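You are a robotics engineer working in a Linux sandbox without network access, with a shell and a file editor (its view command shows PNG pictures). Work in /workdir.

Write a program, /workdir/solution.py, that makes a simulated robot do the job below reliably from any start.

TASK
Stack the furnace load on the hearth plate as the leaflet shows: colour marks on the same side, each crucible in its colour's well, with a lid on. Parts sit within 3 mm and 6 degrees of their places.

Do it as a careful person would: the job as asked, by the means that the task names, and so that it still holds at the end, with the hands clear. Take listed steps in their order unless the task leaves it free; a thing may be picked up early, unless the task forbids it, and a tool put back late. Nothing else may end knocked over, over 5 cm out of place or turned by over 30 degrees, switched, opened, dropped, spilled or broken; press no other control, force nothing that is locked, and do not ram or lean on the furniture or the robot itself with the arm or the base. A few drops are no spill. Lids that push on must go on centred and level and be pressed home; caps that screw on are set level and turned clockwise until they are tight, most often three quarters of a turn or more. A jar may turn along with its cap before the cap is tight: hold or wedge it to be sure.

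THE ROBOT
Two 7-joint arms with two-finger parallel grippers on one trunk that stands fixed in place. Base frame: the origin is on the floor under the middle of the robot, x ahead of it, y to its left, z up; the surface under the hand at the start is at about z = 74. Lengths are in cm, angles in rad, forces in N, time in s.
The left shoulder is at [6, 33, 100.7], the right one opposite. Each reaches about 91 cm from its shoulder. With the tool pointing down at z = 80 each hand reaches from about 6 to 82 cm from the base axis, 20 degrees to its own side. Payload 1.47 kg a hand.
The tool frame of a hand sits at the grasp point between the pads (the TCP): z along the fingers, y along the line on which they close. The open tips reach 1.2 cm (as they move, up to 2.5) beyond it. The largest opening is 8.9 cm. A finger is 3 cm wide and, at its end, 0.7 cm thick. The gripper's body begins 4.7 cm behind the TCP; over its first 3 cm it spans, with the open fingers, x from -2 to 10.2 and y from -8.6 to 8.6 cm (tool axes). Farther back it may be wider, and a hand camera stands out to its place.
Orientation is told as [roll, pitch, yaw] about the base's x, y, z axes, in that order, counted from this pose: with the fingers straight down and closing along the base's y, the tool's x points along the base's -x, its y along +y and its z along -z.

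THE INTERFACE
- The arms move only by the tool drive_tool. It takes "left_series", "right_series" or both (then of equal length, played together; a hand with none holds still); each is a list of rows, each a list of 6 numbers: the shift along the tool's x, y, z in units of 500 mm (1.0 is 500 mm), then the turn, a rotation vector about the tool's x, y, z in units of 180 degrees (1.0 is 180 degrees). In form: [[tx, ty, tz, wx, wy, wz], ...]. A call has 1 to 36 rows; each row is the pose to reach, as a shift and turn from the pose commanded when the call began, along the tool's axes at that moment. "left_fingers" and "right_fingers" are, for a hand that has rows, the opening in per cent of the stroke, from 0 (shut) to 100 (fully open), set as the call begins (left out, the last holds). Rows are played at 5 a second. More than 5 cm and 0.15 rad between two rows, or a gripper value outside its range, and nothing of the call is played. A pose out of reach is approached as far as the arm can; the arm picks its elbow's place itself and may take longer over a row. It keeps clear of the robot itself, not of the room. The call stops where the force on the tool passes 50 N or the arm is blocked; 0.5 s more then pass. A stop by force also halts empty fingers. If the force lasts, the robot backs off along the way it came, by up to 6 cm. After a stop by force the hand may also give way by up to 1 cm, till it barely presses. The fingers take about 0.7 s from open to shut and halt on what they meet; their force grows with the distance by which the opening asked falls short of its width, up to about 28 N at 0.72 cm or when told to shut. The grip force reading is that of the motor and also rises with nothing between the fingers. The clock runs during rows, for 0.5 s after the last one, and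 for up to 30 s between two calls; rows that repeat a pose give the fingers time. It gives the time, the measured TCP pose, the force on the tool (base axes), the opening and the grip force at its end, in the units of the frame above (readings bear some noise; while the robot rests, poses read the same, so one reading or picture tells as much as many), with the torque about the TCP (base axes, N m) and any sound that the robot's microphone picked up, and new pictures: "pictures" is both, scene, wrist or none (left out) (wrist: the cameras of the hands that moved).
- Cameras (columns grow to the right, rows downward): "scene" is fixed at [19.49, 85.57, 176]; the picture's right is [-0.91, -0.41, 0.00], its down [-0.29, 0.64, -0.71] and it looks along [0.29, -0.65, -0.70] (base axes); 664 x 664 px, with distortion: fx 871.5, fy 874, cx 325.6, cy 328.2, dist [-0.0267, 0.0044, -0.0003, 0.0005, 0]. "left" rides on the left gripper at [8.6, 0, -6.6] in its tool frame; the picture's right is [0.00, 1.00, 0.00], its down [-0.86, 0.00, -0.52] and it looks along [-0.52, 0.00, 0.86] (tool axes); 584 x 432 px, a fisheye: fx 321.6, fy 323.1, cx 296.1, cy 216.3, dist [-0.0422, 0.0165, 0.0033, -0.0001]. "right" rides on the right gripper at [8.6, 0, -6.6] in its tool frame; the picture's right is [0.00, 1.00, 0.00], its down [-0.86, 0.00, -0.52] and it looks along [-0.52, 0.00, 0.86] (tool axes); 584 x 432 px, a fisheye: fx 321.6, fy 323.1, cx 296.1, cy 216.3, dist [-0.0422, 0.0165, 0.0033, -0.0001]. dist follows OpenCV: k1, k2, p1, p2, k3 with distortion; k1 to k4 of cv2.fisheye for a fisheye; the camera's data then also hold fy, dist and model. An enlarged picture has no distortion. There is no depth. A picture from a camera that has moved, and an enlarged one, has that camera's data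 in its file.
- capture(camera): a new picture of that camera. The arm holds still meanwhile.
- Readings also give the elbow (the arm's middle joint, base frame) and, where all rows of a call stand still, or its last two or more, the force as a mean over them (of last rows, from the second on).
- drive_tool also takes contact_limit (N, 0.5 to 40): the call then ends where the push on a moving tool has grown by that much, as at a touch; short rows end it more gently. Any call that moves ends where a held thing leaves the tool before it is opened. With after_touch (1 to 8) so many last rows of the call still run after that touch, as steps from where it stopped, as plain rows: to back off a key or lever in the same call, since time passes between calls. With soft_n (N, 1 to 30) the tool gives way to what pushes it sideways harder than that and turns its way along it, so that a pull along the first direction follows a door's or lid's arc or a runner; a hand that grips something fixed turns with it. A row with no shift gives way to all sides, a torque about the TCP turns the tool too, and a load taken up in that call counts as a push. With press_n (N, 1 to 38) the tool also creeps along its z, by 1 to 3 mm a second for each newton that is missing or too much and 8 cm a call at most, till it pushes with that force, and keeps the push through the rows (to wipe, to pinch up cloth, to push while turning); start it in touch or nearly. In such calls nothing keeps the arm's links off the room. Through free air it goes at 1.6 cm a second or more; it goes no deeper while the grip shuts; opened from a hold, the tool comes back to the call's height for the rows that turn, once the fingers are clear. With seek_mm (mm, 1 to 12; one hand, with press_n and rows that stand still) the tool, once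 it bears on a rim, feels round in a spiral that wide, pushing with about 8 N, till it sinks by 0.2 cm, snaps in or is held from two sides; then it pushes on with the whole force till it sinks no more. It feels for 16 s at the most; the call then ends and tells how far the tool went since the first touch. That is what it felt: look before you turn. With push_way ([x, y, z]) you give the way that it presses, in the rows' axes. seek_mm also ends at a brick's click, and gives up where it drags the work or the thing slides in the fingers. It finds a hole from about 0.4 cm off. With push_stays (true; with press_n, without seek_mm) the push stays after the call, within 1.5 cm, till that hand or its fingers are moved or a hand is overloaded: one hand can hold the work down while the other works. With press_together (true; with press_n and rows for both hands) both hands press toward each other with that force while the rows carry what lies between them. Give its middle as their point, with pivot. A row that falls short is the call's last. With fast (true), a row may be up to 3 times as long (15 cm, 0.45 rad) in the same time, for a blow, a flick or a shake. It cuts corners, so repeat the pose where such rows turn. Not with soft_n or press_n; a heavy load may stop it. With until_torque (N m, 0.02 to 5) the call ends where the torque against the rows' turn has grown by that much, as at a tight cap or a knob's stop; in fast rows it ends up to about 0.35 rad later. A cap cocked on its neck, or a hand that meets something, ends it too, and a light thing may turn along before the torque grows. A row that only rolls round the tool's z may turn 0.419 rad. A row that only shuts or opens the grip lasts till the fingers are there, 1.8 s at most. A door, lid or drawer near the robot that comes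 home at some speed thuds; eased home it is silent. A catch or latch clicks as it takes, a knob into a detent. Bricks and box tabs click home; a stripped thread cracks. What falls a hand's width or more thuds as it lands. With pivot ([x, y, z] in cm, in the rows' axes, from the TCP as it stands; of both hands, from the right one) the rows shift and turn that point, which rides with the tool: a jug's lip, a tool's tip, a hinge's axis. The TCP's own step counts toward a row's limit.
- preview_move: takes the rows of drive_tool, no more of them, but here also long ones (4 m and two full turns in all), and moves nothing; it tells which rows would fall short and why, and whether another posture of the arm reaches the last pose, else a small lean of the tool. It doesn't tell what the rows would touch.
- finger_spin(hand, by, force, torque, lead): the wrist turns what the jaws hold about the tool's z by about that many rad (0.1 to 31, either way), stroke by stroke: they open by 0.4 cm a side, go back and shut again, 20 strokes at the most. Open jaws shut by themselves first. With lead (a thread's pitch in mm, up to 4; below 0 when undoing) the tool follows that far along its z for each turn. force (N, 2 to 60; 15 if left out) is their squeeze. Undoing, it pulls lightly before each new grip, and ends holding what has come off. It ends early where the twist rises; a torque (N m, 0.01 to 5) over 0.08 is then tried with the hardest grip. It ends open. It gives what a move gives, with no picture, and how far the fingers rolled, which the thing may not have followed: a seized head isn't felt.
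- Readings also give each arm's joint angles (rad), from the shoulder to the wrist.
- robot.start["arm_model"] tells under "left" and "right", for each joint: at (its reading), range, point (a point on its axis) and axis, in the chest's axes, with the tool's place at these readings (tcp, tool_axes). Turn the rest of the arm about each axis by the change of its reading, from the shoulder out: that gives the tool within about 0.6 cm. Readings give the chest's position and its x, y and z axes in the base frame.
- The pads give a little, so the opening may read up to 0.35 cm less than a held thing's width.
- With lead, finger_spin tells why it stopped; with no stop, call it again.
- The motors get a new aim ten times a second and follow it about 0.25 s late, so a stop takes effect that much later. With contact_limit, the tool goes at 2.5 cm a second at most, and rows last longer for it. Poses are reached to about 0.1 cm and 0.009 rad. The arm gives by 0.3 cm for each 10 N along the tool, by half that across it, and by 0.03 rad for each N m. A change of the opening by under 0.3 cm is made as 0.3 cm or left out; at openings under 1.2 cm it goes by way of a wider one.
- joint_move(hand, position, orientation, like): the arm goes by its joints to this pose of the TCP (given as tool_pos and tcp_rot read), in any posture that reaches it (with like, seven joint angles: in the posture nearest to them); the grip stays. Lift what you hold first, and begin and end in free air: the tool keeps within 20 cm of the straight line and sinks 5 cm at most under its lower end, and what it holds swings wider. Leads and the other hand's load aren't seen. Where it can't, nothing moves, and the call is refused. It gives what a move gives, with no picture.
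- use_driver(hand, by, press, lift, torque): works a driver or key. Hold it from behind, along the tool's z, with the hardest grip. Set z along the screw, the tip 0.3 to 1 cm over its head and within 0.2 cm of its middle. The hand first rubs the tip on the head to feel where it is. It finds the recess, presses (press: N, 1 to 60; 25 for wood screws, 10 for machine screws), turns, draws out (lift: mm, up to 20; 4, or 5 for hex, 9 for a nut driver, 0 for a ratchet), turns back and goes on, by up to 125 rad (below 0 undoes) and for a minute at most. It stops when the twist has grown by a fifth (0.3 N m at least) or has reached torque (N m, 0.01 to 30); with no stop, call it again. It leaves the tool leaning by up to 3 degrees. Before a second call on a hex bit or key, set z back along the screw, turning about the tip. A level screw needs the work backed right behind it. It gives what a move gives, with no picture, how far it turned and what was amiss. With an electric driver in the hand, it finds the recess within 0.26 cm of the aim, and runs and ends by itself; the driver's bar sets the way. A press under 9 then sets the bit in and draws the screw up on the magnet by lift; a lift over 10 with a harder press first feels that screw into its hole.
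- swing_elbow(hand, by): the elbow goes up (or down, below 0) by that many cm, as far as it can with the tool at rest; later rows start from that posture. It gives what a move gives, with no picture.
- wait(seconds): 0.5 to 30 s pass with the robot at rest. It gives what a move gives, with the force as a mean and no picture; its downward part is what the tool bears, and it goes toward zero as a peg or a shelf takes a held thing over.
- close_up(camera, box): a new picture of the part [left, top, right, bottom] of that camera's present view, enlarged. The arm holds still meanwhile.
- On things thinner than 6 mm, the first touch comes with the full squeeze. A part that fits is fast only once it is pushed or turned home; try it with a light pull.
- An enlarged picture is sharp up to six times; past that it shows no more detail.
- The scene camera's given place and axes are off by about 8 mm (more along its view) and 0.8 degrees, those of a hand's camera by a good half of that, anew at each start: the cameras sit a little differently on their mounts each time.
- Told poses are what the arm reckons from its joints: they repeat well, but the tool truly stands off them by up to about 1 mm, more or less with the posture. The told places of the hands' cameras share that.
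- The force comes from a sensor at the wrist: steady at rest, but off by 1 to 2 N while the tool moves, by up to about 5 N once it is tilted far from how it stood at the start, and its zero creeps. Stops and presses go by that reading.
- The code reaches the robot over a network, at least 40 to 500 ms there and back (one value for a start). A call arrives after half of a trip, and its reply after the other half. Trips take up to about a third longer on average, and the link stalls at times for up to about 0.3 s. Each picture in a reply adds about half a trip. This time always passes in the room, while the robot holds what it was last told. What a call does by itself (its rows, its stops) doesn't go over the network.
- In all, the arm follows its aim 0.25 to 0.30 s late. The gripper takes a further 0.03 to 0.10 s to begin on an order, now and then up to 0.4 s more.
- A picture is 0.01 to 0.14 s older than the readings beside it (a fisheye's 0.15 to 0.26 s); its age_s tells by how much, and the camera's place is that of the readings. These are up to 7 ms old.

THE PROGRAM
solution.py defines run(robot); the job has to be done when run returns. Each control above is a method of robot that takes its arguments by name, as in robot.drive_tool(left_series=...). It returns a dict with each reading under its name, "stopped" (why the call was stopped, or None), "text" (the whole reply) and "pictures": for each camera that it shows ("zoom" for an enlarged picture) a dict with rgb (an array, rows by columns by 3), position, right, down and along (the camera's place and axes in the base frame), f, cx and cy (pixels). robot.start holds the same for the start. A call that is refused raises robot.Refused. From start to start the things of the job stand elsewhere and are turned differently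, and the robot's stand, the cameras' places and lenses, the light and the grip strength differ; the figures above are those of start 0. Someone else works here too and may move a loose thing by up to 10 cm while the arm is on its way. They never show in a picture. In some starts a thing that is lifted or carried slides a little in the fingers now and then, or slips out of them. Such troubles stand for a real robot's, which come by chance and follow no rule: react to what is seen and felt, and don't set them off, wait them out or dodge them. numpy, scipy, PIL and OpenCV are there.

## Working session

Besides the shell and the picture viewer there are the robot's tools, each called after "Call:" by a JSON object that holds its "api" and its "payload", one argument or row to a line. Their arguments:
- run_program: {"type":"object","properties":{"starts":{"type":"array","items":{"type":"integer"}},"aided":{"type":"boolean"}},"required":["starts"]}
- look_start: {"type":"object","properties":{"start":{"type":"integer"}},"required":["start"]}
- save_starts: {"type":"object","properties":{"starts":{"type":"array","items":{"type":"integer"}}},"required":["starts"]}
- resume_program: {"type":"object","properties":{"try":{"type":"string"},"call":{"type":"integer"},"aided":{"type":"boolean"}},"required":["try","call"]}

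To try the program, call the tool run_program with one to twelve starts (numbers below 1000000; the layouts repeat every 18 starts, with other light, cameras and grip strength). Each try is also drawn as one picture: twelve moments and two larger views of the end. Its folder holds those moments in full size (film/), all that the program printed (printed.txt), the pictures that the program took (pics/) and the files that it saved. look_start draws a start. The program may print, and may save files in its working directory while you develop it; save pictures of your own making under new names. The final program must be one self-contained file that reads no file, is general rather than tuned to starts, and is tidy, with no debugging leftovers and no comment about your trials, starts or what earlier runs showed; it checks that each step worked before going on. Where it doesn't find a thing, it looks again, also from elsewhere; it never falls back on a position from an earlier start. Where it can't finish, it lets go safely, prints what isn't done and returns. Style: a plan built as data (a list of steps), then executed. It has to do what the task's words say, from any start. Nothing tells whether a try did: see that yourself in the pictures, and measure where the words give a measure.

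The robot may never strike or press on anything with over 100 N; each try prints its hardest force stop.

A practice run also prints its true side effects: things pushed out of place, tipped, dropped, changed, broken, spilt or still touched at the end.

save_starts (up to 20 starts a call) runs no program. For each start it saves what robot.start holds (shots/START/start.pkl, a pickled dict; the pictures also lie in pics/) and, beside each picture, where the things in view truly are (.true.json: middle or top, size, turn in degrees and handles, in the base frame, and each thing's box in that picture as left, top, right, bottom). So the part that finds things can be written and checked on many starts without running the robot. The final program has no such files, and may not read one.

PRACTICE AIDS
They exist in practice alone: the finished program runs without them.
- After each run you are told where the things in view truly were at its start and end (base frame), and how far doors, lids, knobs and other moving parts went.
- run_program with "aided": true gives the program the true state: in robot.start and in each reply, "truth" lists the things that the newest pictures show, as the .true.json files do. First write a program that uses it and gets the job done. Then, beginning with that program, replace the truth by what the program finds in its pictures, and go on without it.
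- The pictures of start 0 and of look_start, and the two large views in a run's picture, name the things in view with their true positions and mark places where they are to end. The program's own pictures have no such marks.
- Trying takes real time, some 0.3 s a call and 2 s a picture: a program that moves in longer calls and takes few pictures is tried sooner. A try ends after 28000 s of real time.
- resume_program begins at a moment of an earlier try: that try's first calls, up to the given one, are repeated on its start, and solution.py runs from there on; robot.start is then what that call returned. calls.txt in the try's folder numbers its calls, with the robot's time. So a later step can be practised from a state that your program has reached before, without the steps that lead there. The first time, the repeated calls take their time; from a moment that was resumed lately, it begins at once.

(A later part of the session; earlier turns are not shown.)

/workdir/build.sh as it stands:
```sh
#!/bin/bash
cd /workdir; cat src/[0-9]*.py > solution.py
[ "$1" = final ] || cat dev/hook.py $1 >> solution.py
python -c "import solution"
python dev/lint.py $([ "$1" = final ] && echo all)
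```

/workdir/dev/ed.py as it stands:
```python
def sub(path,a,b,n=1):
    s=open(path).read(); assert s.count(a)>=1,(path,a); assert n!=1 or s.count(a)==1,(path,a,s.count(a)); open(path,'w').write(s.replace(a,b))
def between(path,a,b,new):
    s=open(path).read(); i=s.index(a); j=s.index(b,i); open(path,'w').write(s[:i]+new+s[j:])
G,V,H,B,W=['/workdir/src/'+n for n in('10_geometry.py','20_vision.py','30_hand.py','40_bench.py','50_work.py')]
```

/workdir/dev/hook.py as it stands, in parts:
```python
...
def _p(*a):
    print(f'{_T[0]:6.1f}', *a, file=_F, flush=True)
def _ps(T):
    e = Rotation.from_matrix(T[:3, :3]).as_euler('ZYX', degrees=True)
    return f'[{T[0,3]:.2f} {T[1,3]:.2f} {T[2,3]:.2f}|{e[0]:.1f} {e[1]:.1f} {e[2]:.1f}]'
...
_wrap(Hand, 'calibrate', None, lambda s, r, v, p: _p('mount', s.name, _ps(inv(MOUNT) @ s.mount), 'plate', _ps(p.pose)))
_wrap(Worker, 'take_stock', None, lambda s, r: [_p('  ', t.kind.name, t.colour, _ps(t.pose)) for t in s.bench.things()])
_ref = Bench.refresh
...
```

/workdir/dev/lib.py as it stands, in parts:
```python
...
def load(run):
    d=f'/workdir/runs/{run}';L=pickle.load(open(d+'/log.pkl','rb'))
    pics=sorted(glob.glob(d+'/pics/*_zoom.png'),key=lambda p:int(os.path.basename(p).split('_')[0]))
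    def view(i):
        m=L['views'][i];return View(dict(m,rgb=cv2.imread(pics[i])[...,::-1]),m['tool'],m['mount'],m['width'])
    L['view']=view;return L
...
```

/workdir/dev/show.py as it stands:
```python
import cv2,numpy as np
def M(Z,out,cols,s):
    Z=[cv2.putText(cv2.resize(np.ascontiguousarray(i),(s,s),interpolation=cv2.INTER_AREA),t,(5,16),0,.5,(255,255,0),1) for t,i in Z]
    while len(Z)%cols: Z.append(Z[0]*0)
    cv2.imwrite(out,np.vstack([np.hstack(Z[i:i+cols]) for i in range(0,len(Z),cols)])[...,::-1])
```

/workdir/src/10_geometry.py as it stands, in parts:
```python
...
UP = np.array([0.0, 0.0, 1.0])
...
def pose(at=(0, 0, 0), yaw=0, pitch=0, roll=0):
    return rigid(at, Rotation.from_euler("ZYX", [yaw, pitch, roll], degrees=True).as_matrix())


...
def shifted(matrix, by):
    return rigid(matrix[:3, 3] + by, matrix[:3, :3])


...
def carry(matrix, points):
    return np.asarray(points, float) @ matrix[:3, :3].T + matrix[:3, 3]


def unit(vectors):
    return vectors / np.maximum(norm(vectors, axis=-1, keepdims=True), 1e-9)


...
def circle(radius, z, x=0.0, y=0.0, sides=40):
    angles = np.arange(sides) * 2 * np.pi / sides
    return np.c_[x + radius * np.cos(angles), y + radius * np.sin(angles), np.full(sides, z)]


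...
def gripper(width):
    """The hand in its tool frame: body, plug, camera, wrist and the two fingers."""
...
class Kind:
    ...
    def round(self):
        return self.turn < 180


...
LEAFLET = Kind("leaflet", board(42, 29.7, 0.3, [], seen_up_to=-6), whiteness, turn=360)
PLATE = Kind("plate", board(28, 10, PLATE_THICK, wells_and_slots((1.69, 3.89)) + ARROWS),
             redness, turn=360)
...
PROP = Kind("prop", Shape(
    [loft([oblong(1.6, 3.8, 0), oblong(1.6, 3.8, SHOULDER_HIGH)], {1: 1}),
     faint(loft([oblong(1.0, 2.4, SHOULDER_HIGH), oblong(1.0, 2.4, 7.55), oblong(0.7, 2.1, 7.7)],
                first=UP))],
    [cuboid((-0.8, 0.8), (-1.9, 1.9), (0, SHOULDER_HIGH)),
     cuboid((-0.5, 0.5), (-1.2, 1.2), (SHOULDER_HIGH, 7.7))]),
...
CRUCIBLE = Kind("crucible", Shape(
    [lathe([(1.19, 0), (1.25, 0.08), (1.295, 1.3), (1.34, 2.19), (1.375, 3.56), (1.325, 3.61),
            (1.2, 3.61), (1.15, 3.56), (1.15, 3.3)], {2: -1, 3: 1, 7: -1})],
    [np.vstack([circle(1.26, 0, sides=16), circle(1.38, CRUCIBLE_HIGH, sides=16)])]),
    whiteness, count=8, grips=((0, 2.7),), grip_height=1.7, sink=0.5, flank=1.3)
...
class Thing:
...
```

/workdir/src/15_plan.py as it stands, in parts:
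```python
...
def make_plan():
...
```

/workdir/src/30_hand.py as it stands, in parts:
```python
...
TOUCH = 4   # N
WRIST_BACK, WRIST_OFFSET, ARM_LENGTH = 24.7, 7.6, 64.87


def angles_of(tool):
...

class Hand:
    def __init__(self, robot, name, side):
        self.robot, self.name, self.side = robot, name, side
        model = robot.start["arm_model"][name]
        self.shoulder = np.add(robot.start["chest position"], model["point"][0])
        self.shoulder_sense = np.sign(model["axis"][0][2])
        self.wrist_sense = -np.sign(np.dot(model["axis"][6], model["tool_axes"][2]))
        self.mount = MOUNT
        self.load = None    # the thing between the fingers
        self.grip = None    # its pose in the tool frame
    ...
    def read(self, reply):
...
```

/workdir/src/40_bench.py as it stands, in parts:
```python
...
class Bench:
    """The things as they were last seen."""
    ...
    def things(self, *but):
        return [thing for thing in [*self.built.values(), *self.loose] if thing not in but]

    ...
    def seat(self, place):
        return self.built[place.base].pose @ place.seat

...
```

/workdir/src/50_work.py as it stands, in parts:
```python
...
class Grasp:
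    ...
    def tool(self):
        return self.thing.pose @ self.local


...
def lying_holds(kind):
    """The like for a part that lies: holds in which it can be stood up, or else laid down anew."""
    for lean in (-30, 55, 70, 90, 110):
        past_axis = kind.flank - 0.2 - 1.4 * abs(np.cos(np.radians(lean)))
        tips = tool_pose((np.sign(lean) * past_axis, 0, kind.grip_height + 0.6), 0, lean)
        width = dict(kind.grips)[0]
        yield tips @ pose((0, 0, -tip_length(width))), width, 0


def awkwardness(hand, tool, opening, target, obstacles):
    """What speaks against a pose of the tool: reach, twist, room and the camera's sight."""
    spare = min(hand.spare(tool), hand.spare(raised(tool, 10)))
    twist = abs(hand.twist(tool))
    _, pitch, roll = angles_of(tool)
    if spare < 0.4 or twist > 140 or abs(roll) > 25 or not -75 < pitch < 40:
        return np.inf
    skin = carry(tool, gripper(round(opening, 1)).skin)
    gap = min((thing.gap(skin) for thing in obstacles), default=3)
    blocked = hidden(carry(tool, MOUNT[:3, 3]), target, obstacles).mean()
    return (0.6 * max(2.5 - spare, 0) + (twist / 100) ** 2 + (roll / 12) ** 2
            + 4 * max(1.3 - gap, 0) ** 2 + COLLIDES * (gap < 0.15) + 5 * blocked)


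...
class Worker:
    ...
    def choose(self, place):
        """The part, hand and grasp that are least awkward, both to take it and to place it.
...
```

View /workdir/runs/023_start43/film.png

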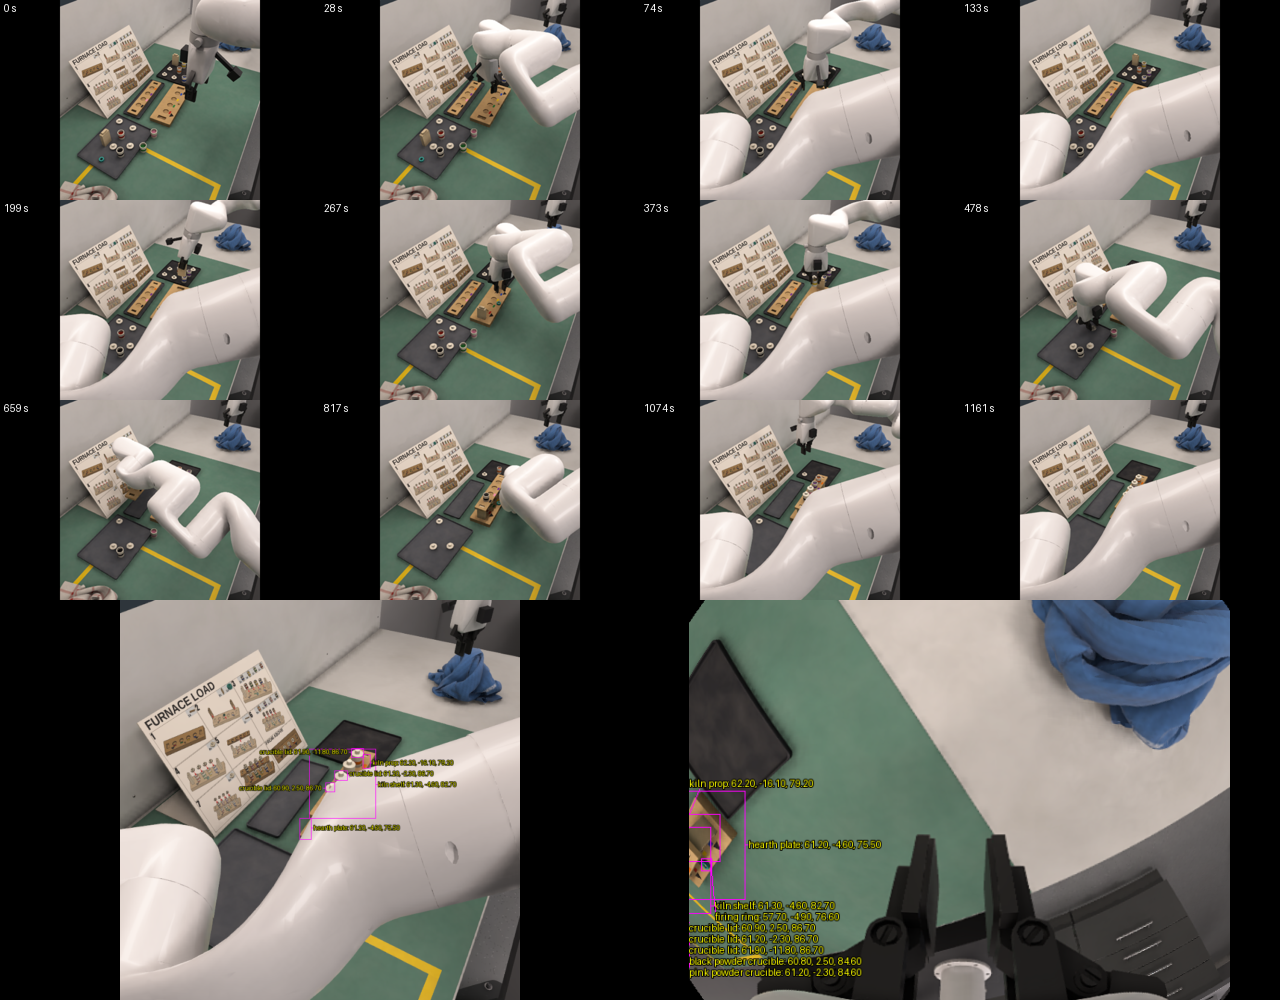

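```bash
cd /workdir; p(){ echo "=== $1"; awk -v a=$2 -v b=$3 '$1>a && $1<b' runs/$1/out.txt | cut -c1-190; }; p 023_start39 212 262; p 023_start43 385 440;  p 023_start43 720 880; p 023_start48 860 905
```

```text
=== 023_start39
 212.7   SITS second prop True [0.04 -0.06 0.05|-0.1 -0.1 -0.1] s1.00 sh0.90
 212.7 == STEP firing ring
 212.7   grasp left True [64.92 36.91 74.50|0.4 -2.6 0.7] tool [ 0. -3.  1.] w 2.0 cost 2.8
 231.6   c83 left {'contact_limit': 4} [64.9, 36.9, 77.87] w 3.11 F [-0.1, -0.1, 0.0]  
 231.6     v25 measure ring [64.90 36.85 74.47|0.2 0.0 -0.0] d [-0.   -0.03  0.  ] tool [-0.    0.07  3.4 ] s0.36 sh1.00
 231.6     v25 measure ring [64.54 36.91 74.06|0.1 0.0 -0.0] d [-0.03  0.02 -0.01] tool [-0.36 -0.    3.81] s0.31 sh1.00
 231.6 !! put the part is not between the fingers
 231.6 == STEP firing ring
 231.6   grasp left True [64.91 36.88 74.48|0.3 -0.0 0.0] tool [30. -0.  0.] w 2.0 cost 4.8
 237.5   v26 refresh gone ring(64.9,36.9,t0) new ring(58.6,35.3,t0)
 237.5   grasp left True [58.61 35.32 74.47|0.2 0.0 -0.0] tool [60.  0. -0.] w 2.0 cost 3.0
 261.2   c90 left {'contact_limit': 4} [58.64, 35.32, 77.87] w 3.11 F [-0.1, -0.3, 0.2]  
 261.2     v28 measure ring [58.67 35.35 74.61|-0.1 0.0 -0.0] d [0.02 0.05 0.14] tool [0.03 0.   3.27] s0.94 sh1.00
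 261.2     v28 measure ring [58.52 35.10 74.19|0.7 -0.0 0.0] d [0.04 0.08 0.13] tool [-0.26 -0.01  3.68] s0.67 sh1.00
=== 023_start43
 386.3   SITS yellow crucible True [-0.00 0.07 0.04|29.8 0.1 -0.0] s0.95 sh0.85
 386.3 == STEP blue crucible
 386.3   grasp right True [64.26 -23.68 74.38|1.1 -8.2 5.0] tool [ 31. -10.   0.] w 2.7 cost 1.7
 404.7   c155 right {'contact_limit': 4} [63.66, -24.12, 80.58] w 3.88 F [0.1, 0.0, 0.8] TOUCH 
 404.7 !! put the fingers met something on the way down
 404.7 == STEP blue crucible
 404.7   grasp right True [63.75 -24.11 74.47|0.9 -0.0 0.0] tool [-29.  -0.   0.] w 2.7 cost 3.9
 412.1   v45 refresh gone blue(63.7,-24.1,t0) new blue(63.1,-27.0,t0)
 412.1   grasp right True [63.10 -27.04 74.47|0.1 -0.0 -0.0] tool [90.  0. -0.] w 2.7 cost 3.7
 435.7   c162 right {'contact_limit': 4} [63.13, -27.12, 79.31] w 3.88 F [0.1, -0.1, 0.2]  
 435.7     v47 measure crucible [63.11 -27.07 74.56|1.6 0.0 -0.0] d [-0.   -0.07 -0.01] tool [ 0.05 -0.02  4.75] s0.99 sh1.00
 435.7     v47 measure crucible [63.11 -27.08 74.55|2.0 0.0 -0.0] d [-0.01  0.27  0.38] tool [ 0.04 -0.02  4.76] s0.99 sh1.00
 437.8   c164 right {'contact_limit': 4} [63.12, -27.02, 78.73] w 3.88 F [0.2, -0.1, -0.1]  
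 439.7   c165 right {'right_fingers': 0.0} [63.12, -27.02, 78.75] w 2.74 F [0.1, 0.0, 0.3]  
=== 023_start43
 726.8   c286 left {'contact_limit': 4} [58.75, 16.58, 79.03] w 3.88 F [-0.6, -0.2, 0.2]  
 726.8     v84 measure crucible [58.76 16.57 74.21|1.3 -0.0 -0.0] d [-0.32  0.04 -0.36] tool [0.   0.03 4.82] s0.92 sh1.00
 726.8     v84 measure crucible [58.74 16.57 74.19|1.5 -0.0 -0.0] d [ 0.   -0.02  0.01] tool [-0.02  0.03  4.84] s0.92 sh1.00
 728.9   c288 left {'contact_limit': 4} [58.77, 16.57, 78.34] w 3.88 F [-0.6, 0.1, 0.2]  
 730.5   c289 left {'left_fingers': 0.0} [58.75, 16.55, 78.37] w 2.7 F [-0.7, -0.1, 0.3]  
 732.9   c290 left {} [58.75, 16.57, 92.13] w 0.0 F [-0.5, 0.0, 0.1] stopped in row 6 (left hand): the held thing left the tool; the commanded pose is now the measured one heard: thud
 735.1   v85 refresh gone new pink(57.7,13.9,t86)
 735.1 !! put the part slipped out of the fingers
 735.1 == SURVEY
 775.1   SITS black crucible True [0.01 0.02 -0.07|45.0 -0.1 0.1] s0.90 sh0.85
 775.1   plate [61.32 -4.64 76.22|-85.7 0.0 0.0]
 775.1 == STEP pink crucible
 775.1   grasp left False [57.69 13.90 75.43|-93.7 85.5 7.1] tool [-101.  -24.    1.] w 2.7 cost 44.2
 801.3   c301 left {'contact_limit': 4} [57.38, 12.56, 77.97] w 3.8 F [-0.8, 0.1, -0.2]  
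 801.3     v89 measure crucible [57.67 13.91 75.51|-93.7 85.5 7.1] d [ 0.02  0.2  -0.32] tool [-2.28 -0.01  1.67] s0.79 sh1.00
 801.3     v89 measure crucible [57.67 13.93 75.45|-93.7 85.5 7.1] d [0.01 0.08 0.02] tool [-2.32 -0.01  1.71] s0.79 sh1.00
 803.8   c303 left {'contact_limit': 4} [57.43, 12.65, 77.36] w 3.8 F [-0.8, 0.2, -0.2]  
 805.5   c304 left {'left_fingers': 0.0} [57.42, 12.65, 77.35] w 2.7 F [-0.8, 0.3, 0.0]  
 805.5 !! set aside
 816.6   c307 left {'contact_limit': 4} [49.31, -5.07, 78.21] w 2.7 F [-0.9, -0.2, -0.5]  
 818.8   c308 left {'contact_limit': 4} [49.38, -5.11, 77.41] w 2.7 F [-0.8, -0.1, 0.7] TOUCH 
 820.5   c309 left {'left_fingers': 39.32584269662921} [49.28, -5.08, 77.36] w 3.5 F [-0.8, -0.1, -0.1]  
 821.9   grasp left False [49.29 -3.75 75.62|-83.7 88.0 2.2] tool [-86.  18.   0.] w 2.7 cost 21.3
 835.8   c314 left {'contact_limit': 4} [49.48, -6.72, 77.92] w 3.76 F [-0.7, 0.0, -0.1]  
 835.8     v91 measure crucible [49.32 -3.62 75.43|-83.9 88.0 2.2] d [-0.05  0.82 -0.4 ] tool [-2.17 -0.05  3.33] s0.93 sh1.00
 835.8     v91 measure crucible [49.32 -3.61 75.42|-83.9 88.0 2.2] d [ 0.02  0.1  -0.01] tool [-2.19 -0.05  3.35] s0.92 sh1.00
 837.8   c316 left {'contact_limit': 4} [49.49, -6.72, 77.29] w 3.76 F [-0.5, 0.0, -0.2]  
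 839.5   c317 left {'left_fingers': 0.0} [49.46, -6.73, 77.2] w 2.7 F [-0.9, -0.1, 0.1]  
 839.5 !! set aside
 852.8   c320 left {'contact_limit': 4} [48.1, -4.43, 78.34] w 2.7 F [-1.4, -0.7, -0.4]  
 854.5   c321 left {'contact_limit': 4} [48.05, -4.46, 78.29] w 2.7 F [-1.2, -0.6, -0.6] stopped in row 5 (left hand): the arm was blocked (forearm on something outside); the commanded pose 
 856.2   c322 left {'left_fingers': 39.32584269662921} [48.05, -4.45, 78.29] w 3.5 F [-1.2, -0.6, -0.3]  hardest press of base, trunk or arm so far: 54 N
 857.6   grasp left True [49.31 -5.57 75.14|-40.7 -0.4 -0.2] tool [-41.  -0.  -0.] w 2.7 cost 1.1
 865.9   unwind left [ 14.  17. -51. 100.  14.  69. -10.]
 867.9    -> [-29.  12.  -1. 100.   0.  68.  -1.] [51.98 60.07 98.15|30.2 -0.1 -0.1]
 872.5   v92 refresh gone pink(49.3,-5.6,t0) new pink(49.8,-5.6,t0)
 872.5   grasp left True [49.79 -5.58 74.17|0.3 0.0 0.0] tool [-60.   0.   0.] w 2.7 cost 1.2
=== 023_start48
 870.9   c346 left {'contact_limit': 4} [76.13, 16.2, 78.91] w 2.96 F [0.6, -0.7, 1.0]  
 870.9     v102 measure lid [75.99 16.19 74.55|0.1 -0.0 -0.0] d [-0.04  0.01 -0.04] tool [-0.89  0.04  4.27] s0.83 sh0.98
 870.9     v102 measure lid [75.88 16.21 74.37|-0.0 -0.0 -0.0] d [ 0.12 -0.04  0.18] tool [-1.03  0.05  4.43] s0.91 sh0.98
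 873.0   c348 left {'contact_limit': 4} [76.05, 16.21, 78.0] w 2.96 F [0.7, -0.8, 1.0]  
 874.9   c349 left {'left_fingers': 0.0} [76.1, 16.2, 78.2] w 1.15 F [1.0, -0.4, 3.4]  
 879.7     v103 grip [-0.93 -0.01 3.86|-15.3 -9.4 2.7] d [-0.01  0.02 -0.13] s0.77 rival 0.85 
 879.7     v103 sight_base crucible [63.81 0.59 82.69|-58.0 -0.0 0.0] d [-0.06  0.01  0.01] tool [-2.06 -0.02 10.07] s0.97 sh0.62
 882.4   c353 left {'contact_limit': 4} [64.0, 0.44, 91.13] w 1.15 F [0.5, -0.8, 0.5]  
 882.4     v104 grip [-0.92 -0.02 3.85|-15.3 -9.2 2.6] d [ 0.01 -0.    0.02] s0.83 rival 0.85 
 882.4     v104 sight_base crucible [63.84 0.60 82.70|-58.2 -0.0 0.0] d [0.03 0.01 0.01] tool [-1.62 -0.04  8.27] s0.96 sh0.47
 886.7   c356 left {'contact_limit': 4} [64.11, 0.43, 89.99] w 1.15 F [0.5, -0.6, 1.7] TOUCH 
 890.0   c357 left {'press_n': 6, 'soft_n': 1} [64.2, 0.36, 89.96] w 1.15 F [0.7, -1.0, 5.6]  
 893.2   c358 left {'press_n': 8, 'seek_mm': 3} [64.12, 0.43, 89.39] w 1.15 F [-0.3, -0.5, 2.7] stopped in row 3 (left hand): it sank and bears again, or is held from two sides; the commande
 893.2   SHORT lid of the pink crucible [ 0.05 -0.03 -0.24]
 894.9   c359 left {'left_fingers': 21.91011235955056} [64.12, 0.43, 89.38] w 1.96 F [0.8, -0.8, 0.8]  
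 896.3   SITS lid of the pink crucible True [0.11 -0.01 -0.03|45.0 -1.2 -0.8] s0.85 sh1.00
 896.3 == STEP lid of the purple crucible
 896.3   grasp right True [76.41 -30.83 74.59|0.1 -0.0 0.0] tool [ 0. -0.  0.] w 1.2 cost 3.3
```

```bash
cd /workdir; python - <<'E'
import pickle, numpy as np
L=pickle.load(open('runs/023_start43/log.pkl','rb'))
for i,(n,k,r) in enumerate(L['calls']):
    if 304<=i<=328 and 'left_joint angles' in r and ('left_series' in k or k.get('hand')=='left'):
        print(i+1,n,np.degrees(r['left_joint angles']).round(), r['left_tool_pos'], np.degrees(r['left_tcp_rot']).round(), r['left_elbow'])
print(L['calls'][320][2]['text'])
import glob
for f in sorted(glob.glob('runs/0*/log.pkl')):
    try: L=pickle.load(open(f,'rb'))
    except Exception: continue
    if not isinstance(L,dict) or 'calls' not in L: continue
    for i,c in enumerate(L['calls']):
        t=c[2].get('text','')
        if 'blocked' in t or 'hardest press' in t:
            print(f,i+1,[l for l in t.split('\n') if 'blocked' in l or 'hardest press' in l][0][:150]); break
E
ls runs/023_start43/film; python - <<'E'
import pickle,glob,numpy as np
s=pickle.load(open(sorted(glob.glob('/workdir/shots/*/start.pkl'))[0],'rb'))
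m=s['arm_model']['left']
for k in m: print(k,np.round(m[k],2).tolist())
E
```

```text
305 drive_tool [-37.  30.  58. 107.  -1.  53. -84.] [57.41, 12.57, 91.13] [-1. 24. 79.] [22.21, 39.6, 124.81]
306 drive_tool [-12.  23.  53. 114.  -3.  37. -48.] [49.28, -5.2, 90.97] [-0. 22. 94.] [20.99, 31.91, 126.39]
307 drive_tool [ -1.  37.  40. 118. -13.  20. -45.] [49.31, -5.07, 78.21] [-0. 22. 94.] [26.81, 30.19, 121.79]
308 drive_tool [ -1.  38.  39. 117. -13.  19. -44.] [49.38, -5.11, 77.41] [-0. 22. 94.] [27.2, 30.01, 121.41]
309 drive_tool [ -1.  38.  39. 117. -13.  19. -44.] [49.28, -5.08, 77.36] [-0. 22. 94.] [27.2, 30.01, 121.41]
310 drive_tool [ -5.  32.  45. 117. -10.  25. -45.] [49.36, -5.09, 82.4] [-0. 22. 94.] [24.91, 31.0, 123.61]
311 drive_tool [-12.  23.  53. 114.  -3.  36. -48.] [49.33, -5.16, 90.69] [-0. 22. 94.] [21.08, 31.91, 126.28]
312 drive_tool [ 27.  43.  33.  69. -31.  90. -26.] [49.48, -6.84, 90.57] [  0. -18.  94.] [25.51, 19.91, 119.01]
314 drive_tool [ 27.  51.  29.  77. -34.  75. -22.] [49.48, -6.72, 77.92] [  0. -18.  94.] [27.7, 19.09, 115.59]
316 drive_tool [ 27.  52.  29.  77. -35.  74. -22.] [49.49, -6.72, 77.29] [  0. -18.  94.] [27.91, 18.98, 115.31]
317 drive_tool [ 27.  52.  29.  77. -35.  74. -22.] [49.46, -6.73, 77.2] [  0. -18.  94.] [27.91, 18.98, 115.31]
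318 drive_tool [ 27.  43.  33.  69. -31.  90. -27.] [49.51, -6.71, 91.07] [  0. -18.  94.] [25.5, 20.1, 119.2]
319 drive_tool [ -5.  40.  55. 144.  14. -63. -36.] [48.12, -4.4, 91.12] [  0.  70. 140.] [27.3, 30.6, 121.39]
320 drive_tool [  4.  65.  41. 134.  -1. -76. -39.] [48.1, -4.43, 78.34] [  1.  70. 140.] [33.9, 27.5, 109.61]
321 drive_tool [  4.  65.  40. 133.  -1. -76. -39.] [48.05, -4.46, 78.29] [  1.  70. 140.] [33.89, 27.43, 109.49]
322 drive_tool [  4.  65.  40. 133.  -1. -76. -39.] [48.05, -4.45, 78.29] [  1.  70. 140.] [33.89, 27.43, 109.49]
323 drive_tool [  2.  55.  45. 139.   4. -73. -37.] [48.11, -4.44, 83.29] [  1.  70. 140.] [32.09, 28.39, 114.29]
324 drive_tool [ -4.  42.  54. 144.  12. -65. -36.] [48.11, -4.39, 90.2] [  1.  70. 140.] [28.2, 30.39, 120.39]
325 drive_tool [ 14.  17. -51. 100.  14.  69. -10.] [52.0, 60.03, 98.15] [   0.    0. -150.] [18.51, 34.07, 127.71]
326 joint_move [-29.  12.  -1. 100.   0.  68.  -1.] [51.98, 60.07, 98.15] [   0.    0. -150.] [15.6, 38.5, 128.3]
327 drive_tool [ 15.  27.  32.  96. -16.  61.  11.] [49.18, -5.61, 90.41] [  0.   0. 139.] [22.11, 25.79, 124.71]
329 drive_tool [ 13.  29.  35.  94. -18.  63.  -7.] [49.72, -5.58, 90.34] [  0.  -0. 120.] [22.88, 26.02, 124.2]
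time: 854.5
left_tool_pos: [48.05, -4.46, 78.29]
left_tcp_rot: [0.009, 1.227, 2.436]
left_contact_force: [-1.2, -0.6, -0.6]
left_wrist_torque: [0.0, -0.07, 0.18]
left_gripper_width: 2.7
left_gripper_force: 24.5
left_joint angles: [0.077, 1.134, 0.703, 2.33, -0.021, -1.333, -0.674]
left_elbow: [33.89, 27.43, 109.49]
right_tool_pos: [51.85, -60.01, 98.26]
right_tcp_rot: [-0.002, 0.002, 2.618]
right_contact_force: [0.1, 0.1, 0.4]
right_wrist_torque: [0.0, 0.01, -0.02]
right_gripper_width: 8.89
right_gripper_force: 0.1
right_joint angles: [-0.309, 0.202, -0.246, 1.752, 0.054, 1.192, -0.045]
right_elbow: [16.0, -37.5, 128.39]
left joints allow a turn about the tool's z of: [4.887, -4.887]
the left forearm leant on something, up to 55 N
chest position: [0.01, 0.02, 100.69]
chest axes: [[1.0, 0.0, 0.0001], [0.0, 1.0, 0.0], [-0.0001, 0.0, 1.0]]
hardest press of base, trunk or arm so far: 54 N
stops so far: 1
stopped in row 5 (left hand): the arm was blocked (forearm on something outside); the commanded pose is now the measured one
runs/023_start43/log.pkl 321 hardest press of base, trunk or arm so far: 54 N
00_0s.png
01_28s.png
02_74s.png
03_133s.png
04_199s.png
05_267s.png
06_373s.png
07_478s.png
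08_659s.png
09_817s.png
10_1074s.png
11_1161s.png
at [1.22, -0.57, -0.73, 2.23, -0.37, 1.37, -2.49]
range [[-3.05, 3.05], [-2.02, 2.06], [-3.05, 3.05], [-0.05, 3.16], [-3.05, 3.05], [-1.66, 3.11], [-3.05, 3.05]]
point [[6.0, 33.0, 0.0], [6.0, 33.0, 0.0], [0.66, 47.8, 24.72], [5.08, 45.89, 26.81], [34.57, 26.83, 27.07], [34.57, 26.83, 27.07], [40.6, 22.21, 17.37]]
axis [[0.0, 0.0, -1.0], [0.94, 0.34, 0.0], [0.18, -0.51, -0.84], [0.51, 0.78, -0.36], [-0.78, 0.6, 0.2], [0.61, 0.79, -0.0], [0.0, 0.0, 1.0]]Traceback (most recent call last):
  File "<stdin>", line 4, in <module>
    return _wrapfunc(a, 'round', decimals=decimals, out=out)
    return _wrapit(obj, method, *args, **kwds)
    result = getattr(arr, method)(*args, **kwds)
numpy._core._exceptions._UFuncOutputCastingError: Cannot cast ufunc 'multiply' output from dtype('float64') to dtype('bool') with casting rule 'same_kind'
```

```bash
cd /workdir; cp -r src /tmp/src_023; python - <<'E'
import sys; sys.path.insert(0,'dev')
from ed import *
sub(H,'''WRIST_BACK, WRIST_OFFSET, ARM_LENGTH = 24.7, 7.6, 64.87
''','''WRIST_BACK, WRIST_OFFSET, ARM_LENGTH = 24.7, 7.6, 64.87
FOREARM_END = np.vstack([circle(6 * np.sin(a), -6 * np.cos(a), sides=16) for a in (0, 0.4, 0.8, 1.3)])
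''')
sub(H,'''class Hand:
''','''def forearm_end(tool):
    """Points on the underside of the forearm's end, which hangs below a leaning tool."""
    axis = tool[:3, 2]
    return FOREARM_END + tool[:3, 3] - WRIST_BACK * axis - WRIST_OFFSET * unit(UP - axis * axis[2])


class Hand:
''')
sub(H,'''FOREARM_END = np.vstack([circle(6 * np.sin(a), -6 * np.cos(a), sides=16) for a in (0, 0.4, 0.8, 1.3)])
''','''HALF_BALL = np.vstack([circle(np.sin(a), -np.cos(a), sides=16) for a in (0, 0.4, 0.8, 1.3)])
''')
sub(H,'''    return FOREARM_END + tool[:3, 3] - WRIST_BACK * axis - WRIST_OFFSET * unit(UP - axis * axis[2])
''','''    middle = tool[:3, 3] - WRIST_BACK * axis - WRIST_OFFSET * unit(UP - axis * axis[2])
    return middle + WRIST_RADIUS * HALF_BALL
''')
sub(H,'''WRIST_BACK, WRIST_OFFSET, ARM_LENGTH = 24.7, 7.6, 64.87
''','''WRIST_BACK, WRIST_OFFSET, WRIST_RADIUS, ARM_LENGTH = 24.7, 7.6, 6, 64.87
''')
sub(W,'''    if spare < 0.4 or twist > 140 or abs(roll) > 25 or not -75 < pitch < 40:
        return np.inf
    skin = carry(tool, gripper(round(opening, 1)).skin)
''','''    forearm = forearm_end(tool)
    if (spare < 0.4 or twist > 140 or abs(roll) > 25 or pitch > 40
            or forearm[:, 2].min() < target[:, 2].min() + 1.5):
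        return np.inf
    skin = np.vstack([carry(tool, gripper(round(opening, 1)).skin), forearm])
''')
sub(W,'(-30, 55, 70, 90, 110)','(-30, 60, 90, 110)')
E
./build.sh final; cat dev/t43.py | head -30; cat dev/inject.py
```

```text
unused ['self', 'thing']
unused members []
long []
import sys; sys.path.insert(0,'dev')
from lib import *
import time
def bench_of(L,i,skip=()):
    f=next(f for f in L['fits'] if f['view']==i and f['others'] and 'discover' in f['who'])
    b=Bench();O=others(f);b.table=O[0].pose[2,3]-2
    for k,t in enumerate(O):
        if k==0 or t.pose[2,3]>b.table+1 and t.kind is not LEAFLET and t.kind is not SHELF: b.built['plate' if k==0 else str(k)]=t
        else: b.loose.append(t)
    return b
if __name__=='__main__':
    L=load('019_start2');Z=[]
    for i in (80,81,82,83,86,87,88):
        b=bench_of(L,i);v=L['view'](i);t=time.time()
        print(np.array(b.floors()))
        b.refresh(v,np.array([64,3,0]),24,SHELF)
        print(i,round(time.time()-t,1),[(t.pose[:3,3],round(tilt_of(t.pose)),round(yaw_of(t.pose))) for t in b.known(SHELF)])
    L=load('019_start1')
    for i in (88,):
        f=next(f for f in L['fits'] if f['view']==i and f['kind']=='prop')
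        b=bench_of(L,i);v=L['view'](i)
        r=b.recognise(v,PROP,f['start'],others(f));print(r and (r.pose[:3,3],tilt_of(r.pose)))

# ======== fault injection: topple some parts after they are picked
_inj = dict(rng=None, todo=None)
_pick = Worker.pick
def _topple(s, grasp):
    _pick(s, grasp)
    hand, thing = grasp.hand, grasp.thing
    if _inj['rng'] is None:
        _inj['rng'] = np.random.default_rng(int(abs(s.robot.start['left_tool_pos'][0]) * 1000))
        _inj['todo'] = {None, *_inj['rng'].choice(LOWER_TIER + UPPER_TIER, 2, replace=False)}
    rng = _inj['rng']
    if thing.kind in (PROP, CRUCIBLE) and thing.colour in _inj['todo']:
        for k in range(300):
            at = thing.pose[:3, 3] + np.r_[rng.uniform(-1, 1, 2) * (2 + k / 15), 0]
            tool = tool_pose(at, hand.bearing(thing.pose) + rng.uniform(-120, 120), 0, rng.choice([-50, 50]))
            tool = raised(tool, s.bench.table + 0.6 - Thing(thing.kind, tool @ hand.grip).heights.min())
            skin = carry(tool, gripper(7.0).skin)
            if hand.spare(raised(tool, 8)) > 1 and min(t.gap(np.vstack([skin, carry(tool @ hand.grip, thing.kind.shape.skin)])) for t in s.bench.things()) > 1.2 and skin[:, 2].min() > s.bench.table + .5: break
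        else: return
        _inj['todo'].discard(thing.colour)
        _p('!! INJECT topple', thing.kind.name, thing.colour, _ps(tool @ FLIP))
        s.travel(hand, tool); s.descend(hand, tool)
        hand.load = None; hand.set_fingers(7); hand.move(raised(hand.aim, 8))
        raise Dropped('injected')
Worker.pick = _topple
```

```bash
cd /workdir; cat > dev/t50.py <<'E'
import sys; sys.path.insert(0,'dev')
from lib import *
from types import SimpleNamespace as NS
s=pickle.load(open(sorted(glob.glob('/workdir/shots/*/start.pkl'))[0],'rb'))
w=Worker(NS(start=s))
plan=make_plan(); places={p.arguments[0].name:p.arguments[0] for p in plan if p.action=='put'}
for px,yaw0 in((57,-90),(63,-88),(57,80)):
  b=w.bench=Bench(); b.table=74.2; b.built['plate']=Thing(PLATE,pose((px,-3,76.2),yaw0))
  for n in list(places)[:13]: b.built[n]=Thing(places[n].kind,b.seat(places[n]),places[n].colour)
  b.loose=[Thing(LEAFLET,pose((px+27,-3,87.5),-90,0,60))]
  for kind,pl in((CRUCIBLE,places['pink crucible']),(PROP,places['first prop'])):
    if kind is PROP: b.built={'plate':b.built['plate']}
    for xy in((px+12,25),(px,18),(px+10,-35),(px-12,-3)):
      out=[]
      for yaw in range(0,360,30):
        t=Thing(kind,shifted(pose((0,0,74.3+kind.flank),yaw,88 if kind.round else 90)@pose(-kind.shape.middle),(*xy,0)),pl.colour)
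        b.loose=b.loose[:1]+[t]
        try: out.append(round(w.choose(pl).cost))
        except Trouble: out.append('X')
      print(px,kind.name,xy,out,flush=True)
E
time python dev/t50.py
```

```text
57 crucible (69, 25) [42, 42, 23, 23, 22, 22, 22, 22, 23, 23, 24, 42]
57 crucible (57, 18) [22, 21, 22, 22, 22, 21, 21, 26, 43, 42, 42, 24]
57 crucible (67, -35) [44, 26, 23, 23, 24, 23, 23, 23, 23, 23, 23, 44]
57 crucible (45, -3) [42, 42, 22, 21, 21, 21, 21, 21, 21, 21, 22, 42]
57 prop (69, 25) [41, 41, 23, 22, 22, 22, 22, 22, 23, 22, 42, 42]
57 prop (57, 18) [21, 21, 21, 21, 21, 21, 21, 23, 24, 26, 23, 21]
57 prop (67, -35) [45, 45, 24, 24, 25, 24, 23, 23, 23, 24, 24, 44]
57 prop (45, -3) [27, 25, 25, 22, 22, 22, 21, 21, 21, 21, 24, 25]
63 crucible (75, 25) [42, 42, 25, 23, 22, 22, 22, 22, 23, 25, 43, 42]
63 crucible (63, 18) [42, 22, 22, 22, 22, 22, 22, 25, 29, 43, 43, 42]
63 crucible (73, -35) [44, 44, 25, 23, 24, 23, 23, 23, 23, 23, 25, 44]
63 crucible (51, -3) [41, 42, 22, 21, 22, 22, 21, 21, 21, 21, 22, 41]
63 prop (75, 25) [41, 42, 42, 22, 22, 22, 22, 22, 23, 43, 42, 42]
63 prop (63, 18) [41, 22, 21, 21, 21, 21, 21, 23, 25, 27, 24, 41]
63 prop (73, -35) [44, 45, 45, 24, 25, 24, 23, 23, 24, 24, 45, 44]
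63 prop (51, -3) [27, 26, 25, 22, 22, 22, 22, 21, 21, 21, 25, 25]
57 crucible (69, 25) [44, 44, 23, 23, 23, 22, 22, 22, 24, 23, 24, 44]
57 crucible (57, 18) [22, 22, 22, 22, 22, 22, 22, 23, 29, 44, 44, 24]
57 crucible (67, -35) [42, 25, 23, 23, 24, 22, 22, 22, 23, 23, 23, 42]
57 crucible (45, -3) [41, 41, 21, 21, 21, 21, 21, 21, 21, 21, 27, 42]
57 prop (69, 25) [44, 44, 24, 24, 23, 23, 23, 23, 25, 24, 45, 44]
57 prop (57, 18) [23, 23, 23, 23, 22, 22, 23, 24, 24, 28, 26, 23]
57 prop (67, -35) [42, 42, 23, 23, 23, 22, 22, 22, 22, 22, 23, 42]
57 prop (45, -3) [26, 24, 22, 21, 21, 21, 21, 22, 22, 22, 25, 26]src:1092: UserWarning: Gimbal lock detected. Setting third angle to zero since it is not possible to uniquely determine all angles.
src:1112: UserWarning: Gimbal lock detected. Setting third angle to zero since it is not possible to uniquely determine all angles.

real	2m7.482s
user	2m6.925s
sys	0m0.304s
```

```bash
cd /workdir; python - <<'E'
import sys; sys.path.insert(0,'dev')
from ed import *
sub(W,'''    """What speaks against a pose of the tool: reach, twist, room and the camera's sight."""
''','''    """What speaks against a pose of the tool: reach, twist, room and the camera's sight."""
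    forearm = forearm_end(tool)
    if forearm[:, 2].min() < target[:, 2].min() + 1.5:
        return np.inf
''')
sub(W,'''    forearm = forearm_end(tool)
    if (spare < 0.4 or twist > 140 or abs(roll) > 25 or pitch > 40
            or forearm[:, 2].min() < target[:, 2].min() + 1.5):
''','''    if spare < 0.4 or twist > 140 or abs(roll) > 25 or pitch > 40:
''')
s=open('dev/hook.py').read()
s=s.replace("""[_p('  ', t.kind.name, t.colour, _ps(t.pose)) for t in s.bench.things()]""","""[_p('  ', t.colour or t.kind.name, _ps(t.pose)) for t in s.bench.things()]""")
open('dev/hook.py','w').write(s)
E
cat > dev/sum.sh <<'E'
#!/bin/bash
cd /workdir; for d in runs/$1_*; do echo "== $d $(grep -c 'SITS.*True' $d/out.txt) $(tail -1 $d/out.txt)"; grep -E '!!|seek_mm|SITS.*False|out of reach|blocked|leant|Traceback' $d/out.txt | cut -c1-${2:-150} | head -${3:-25}; done
E
chmod +x dev/sum.sh; ./build.sh dev/inject.py
```

```text
(no output)
```

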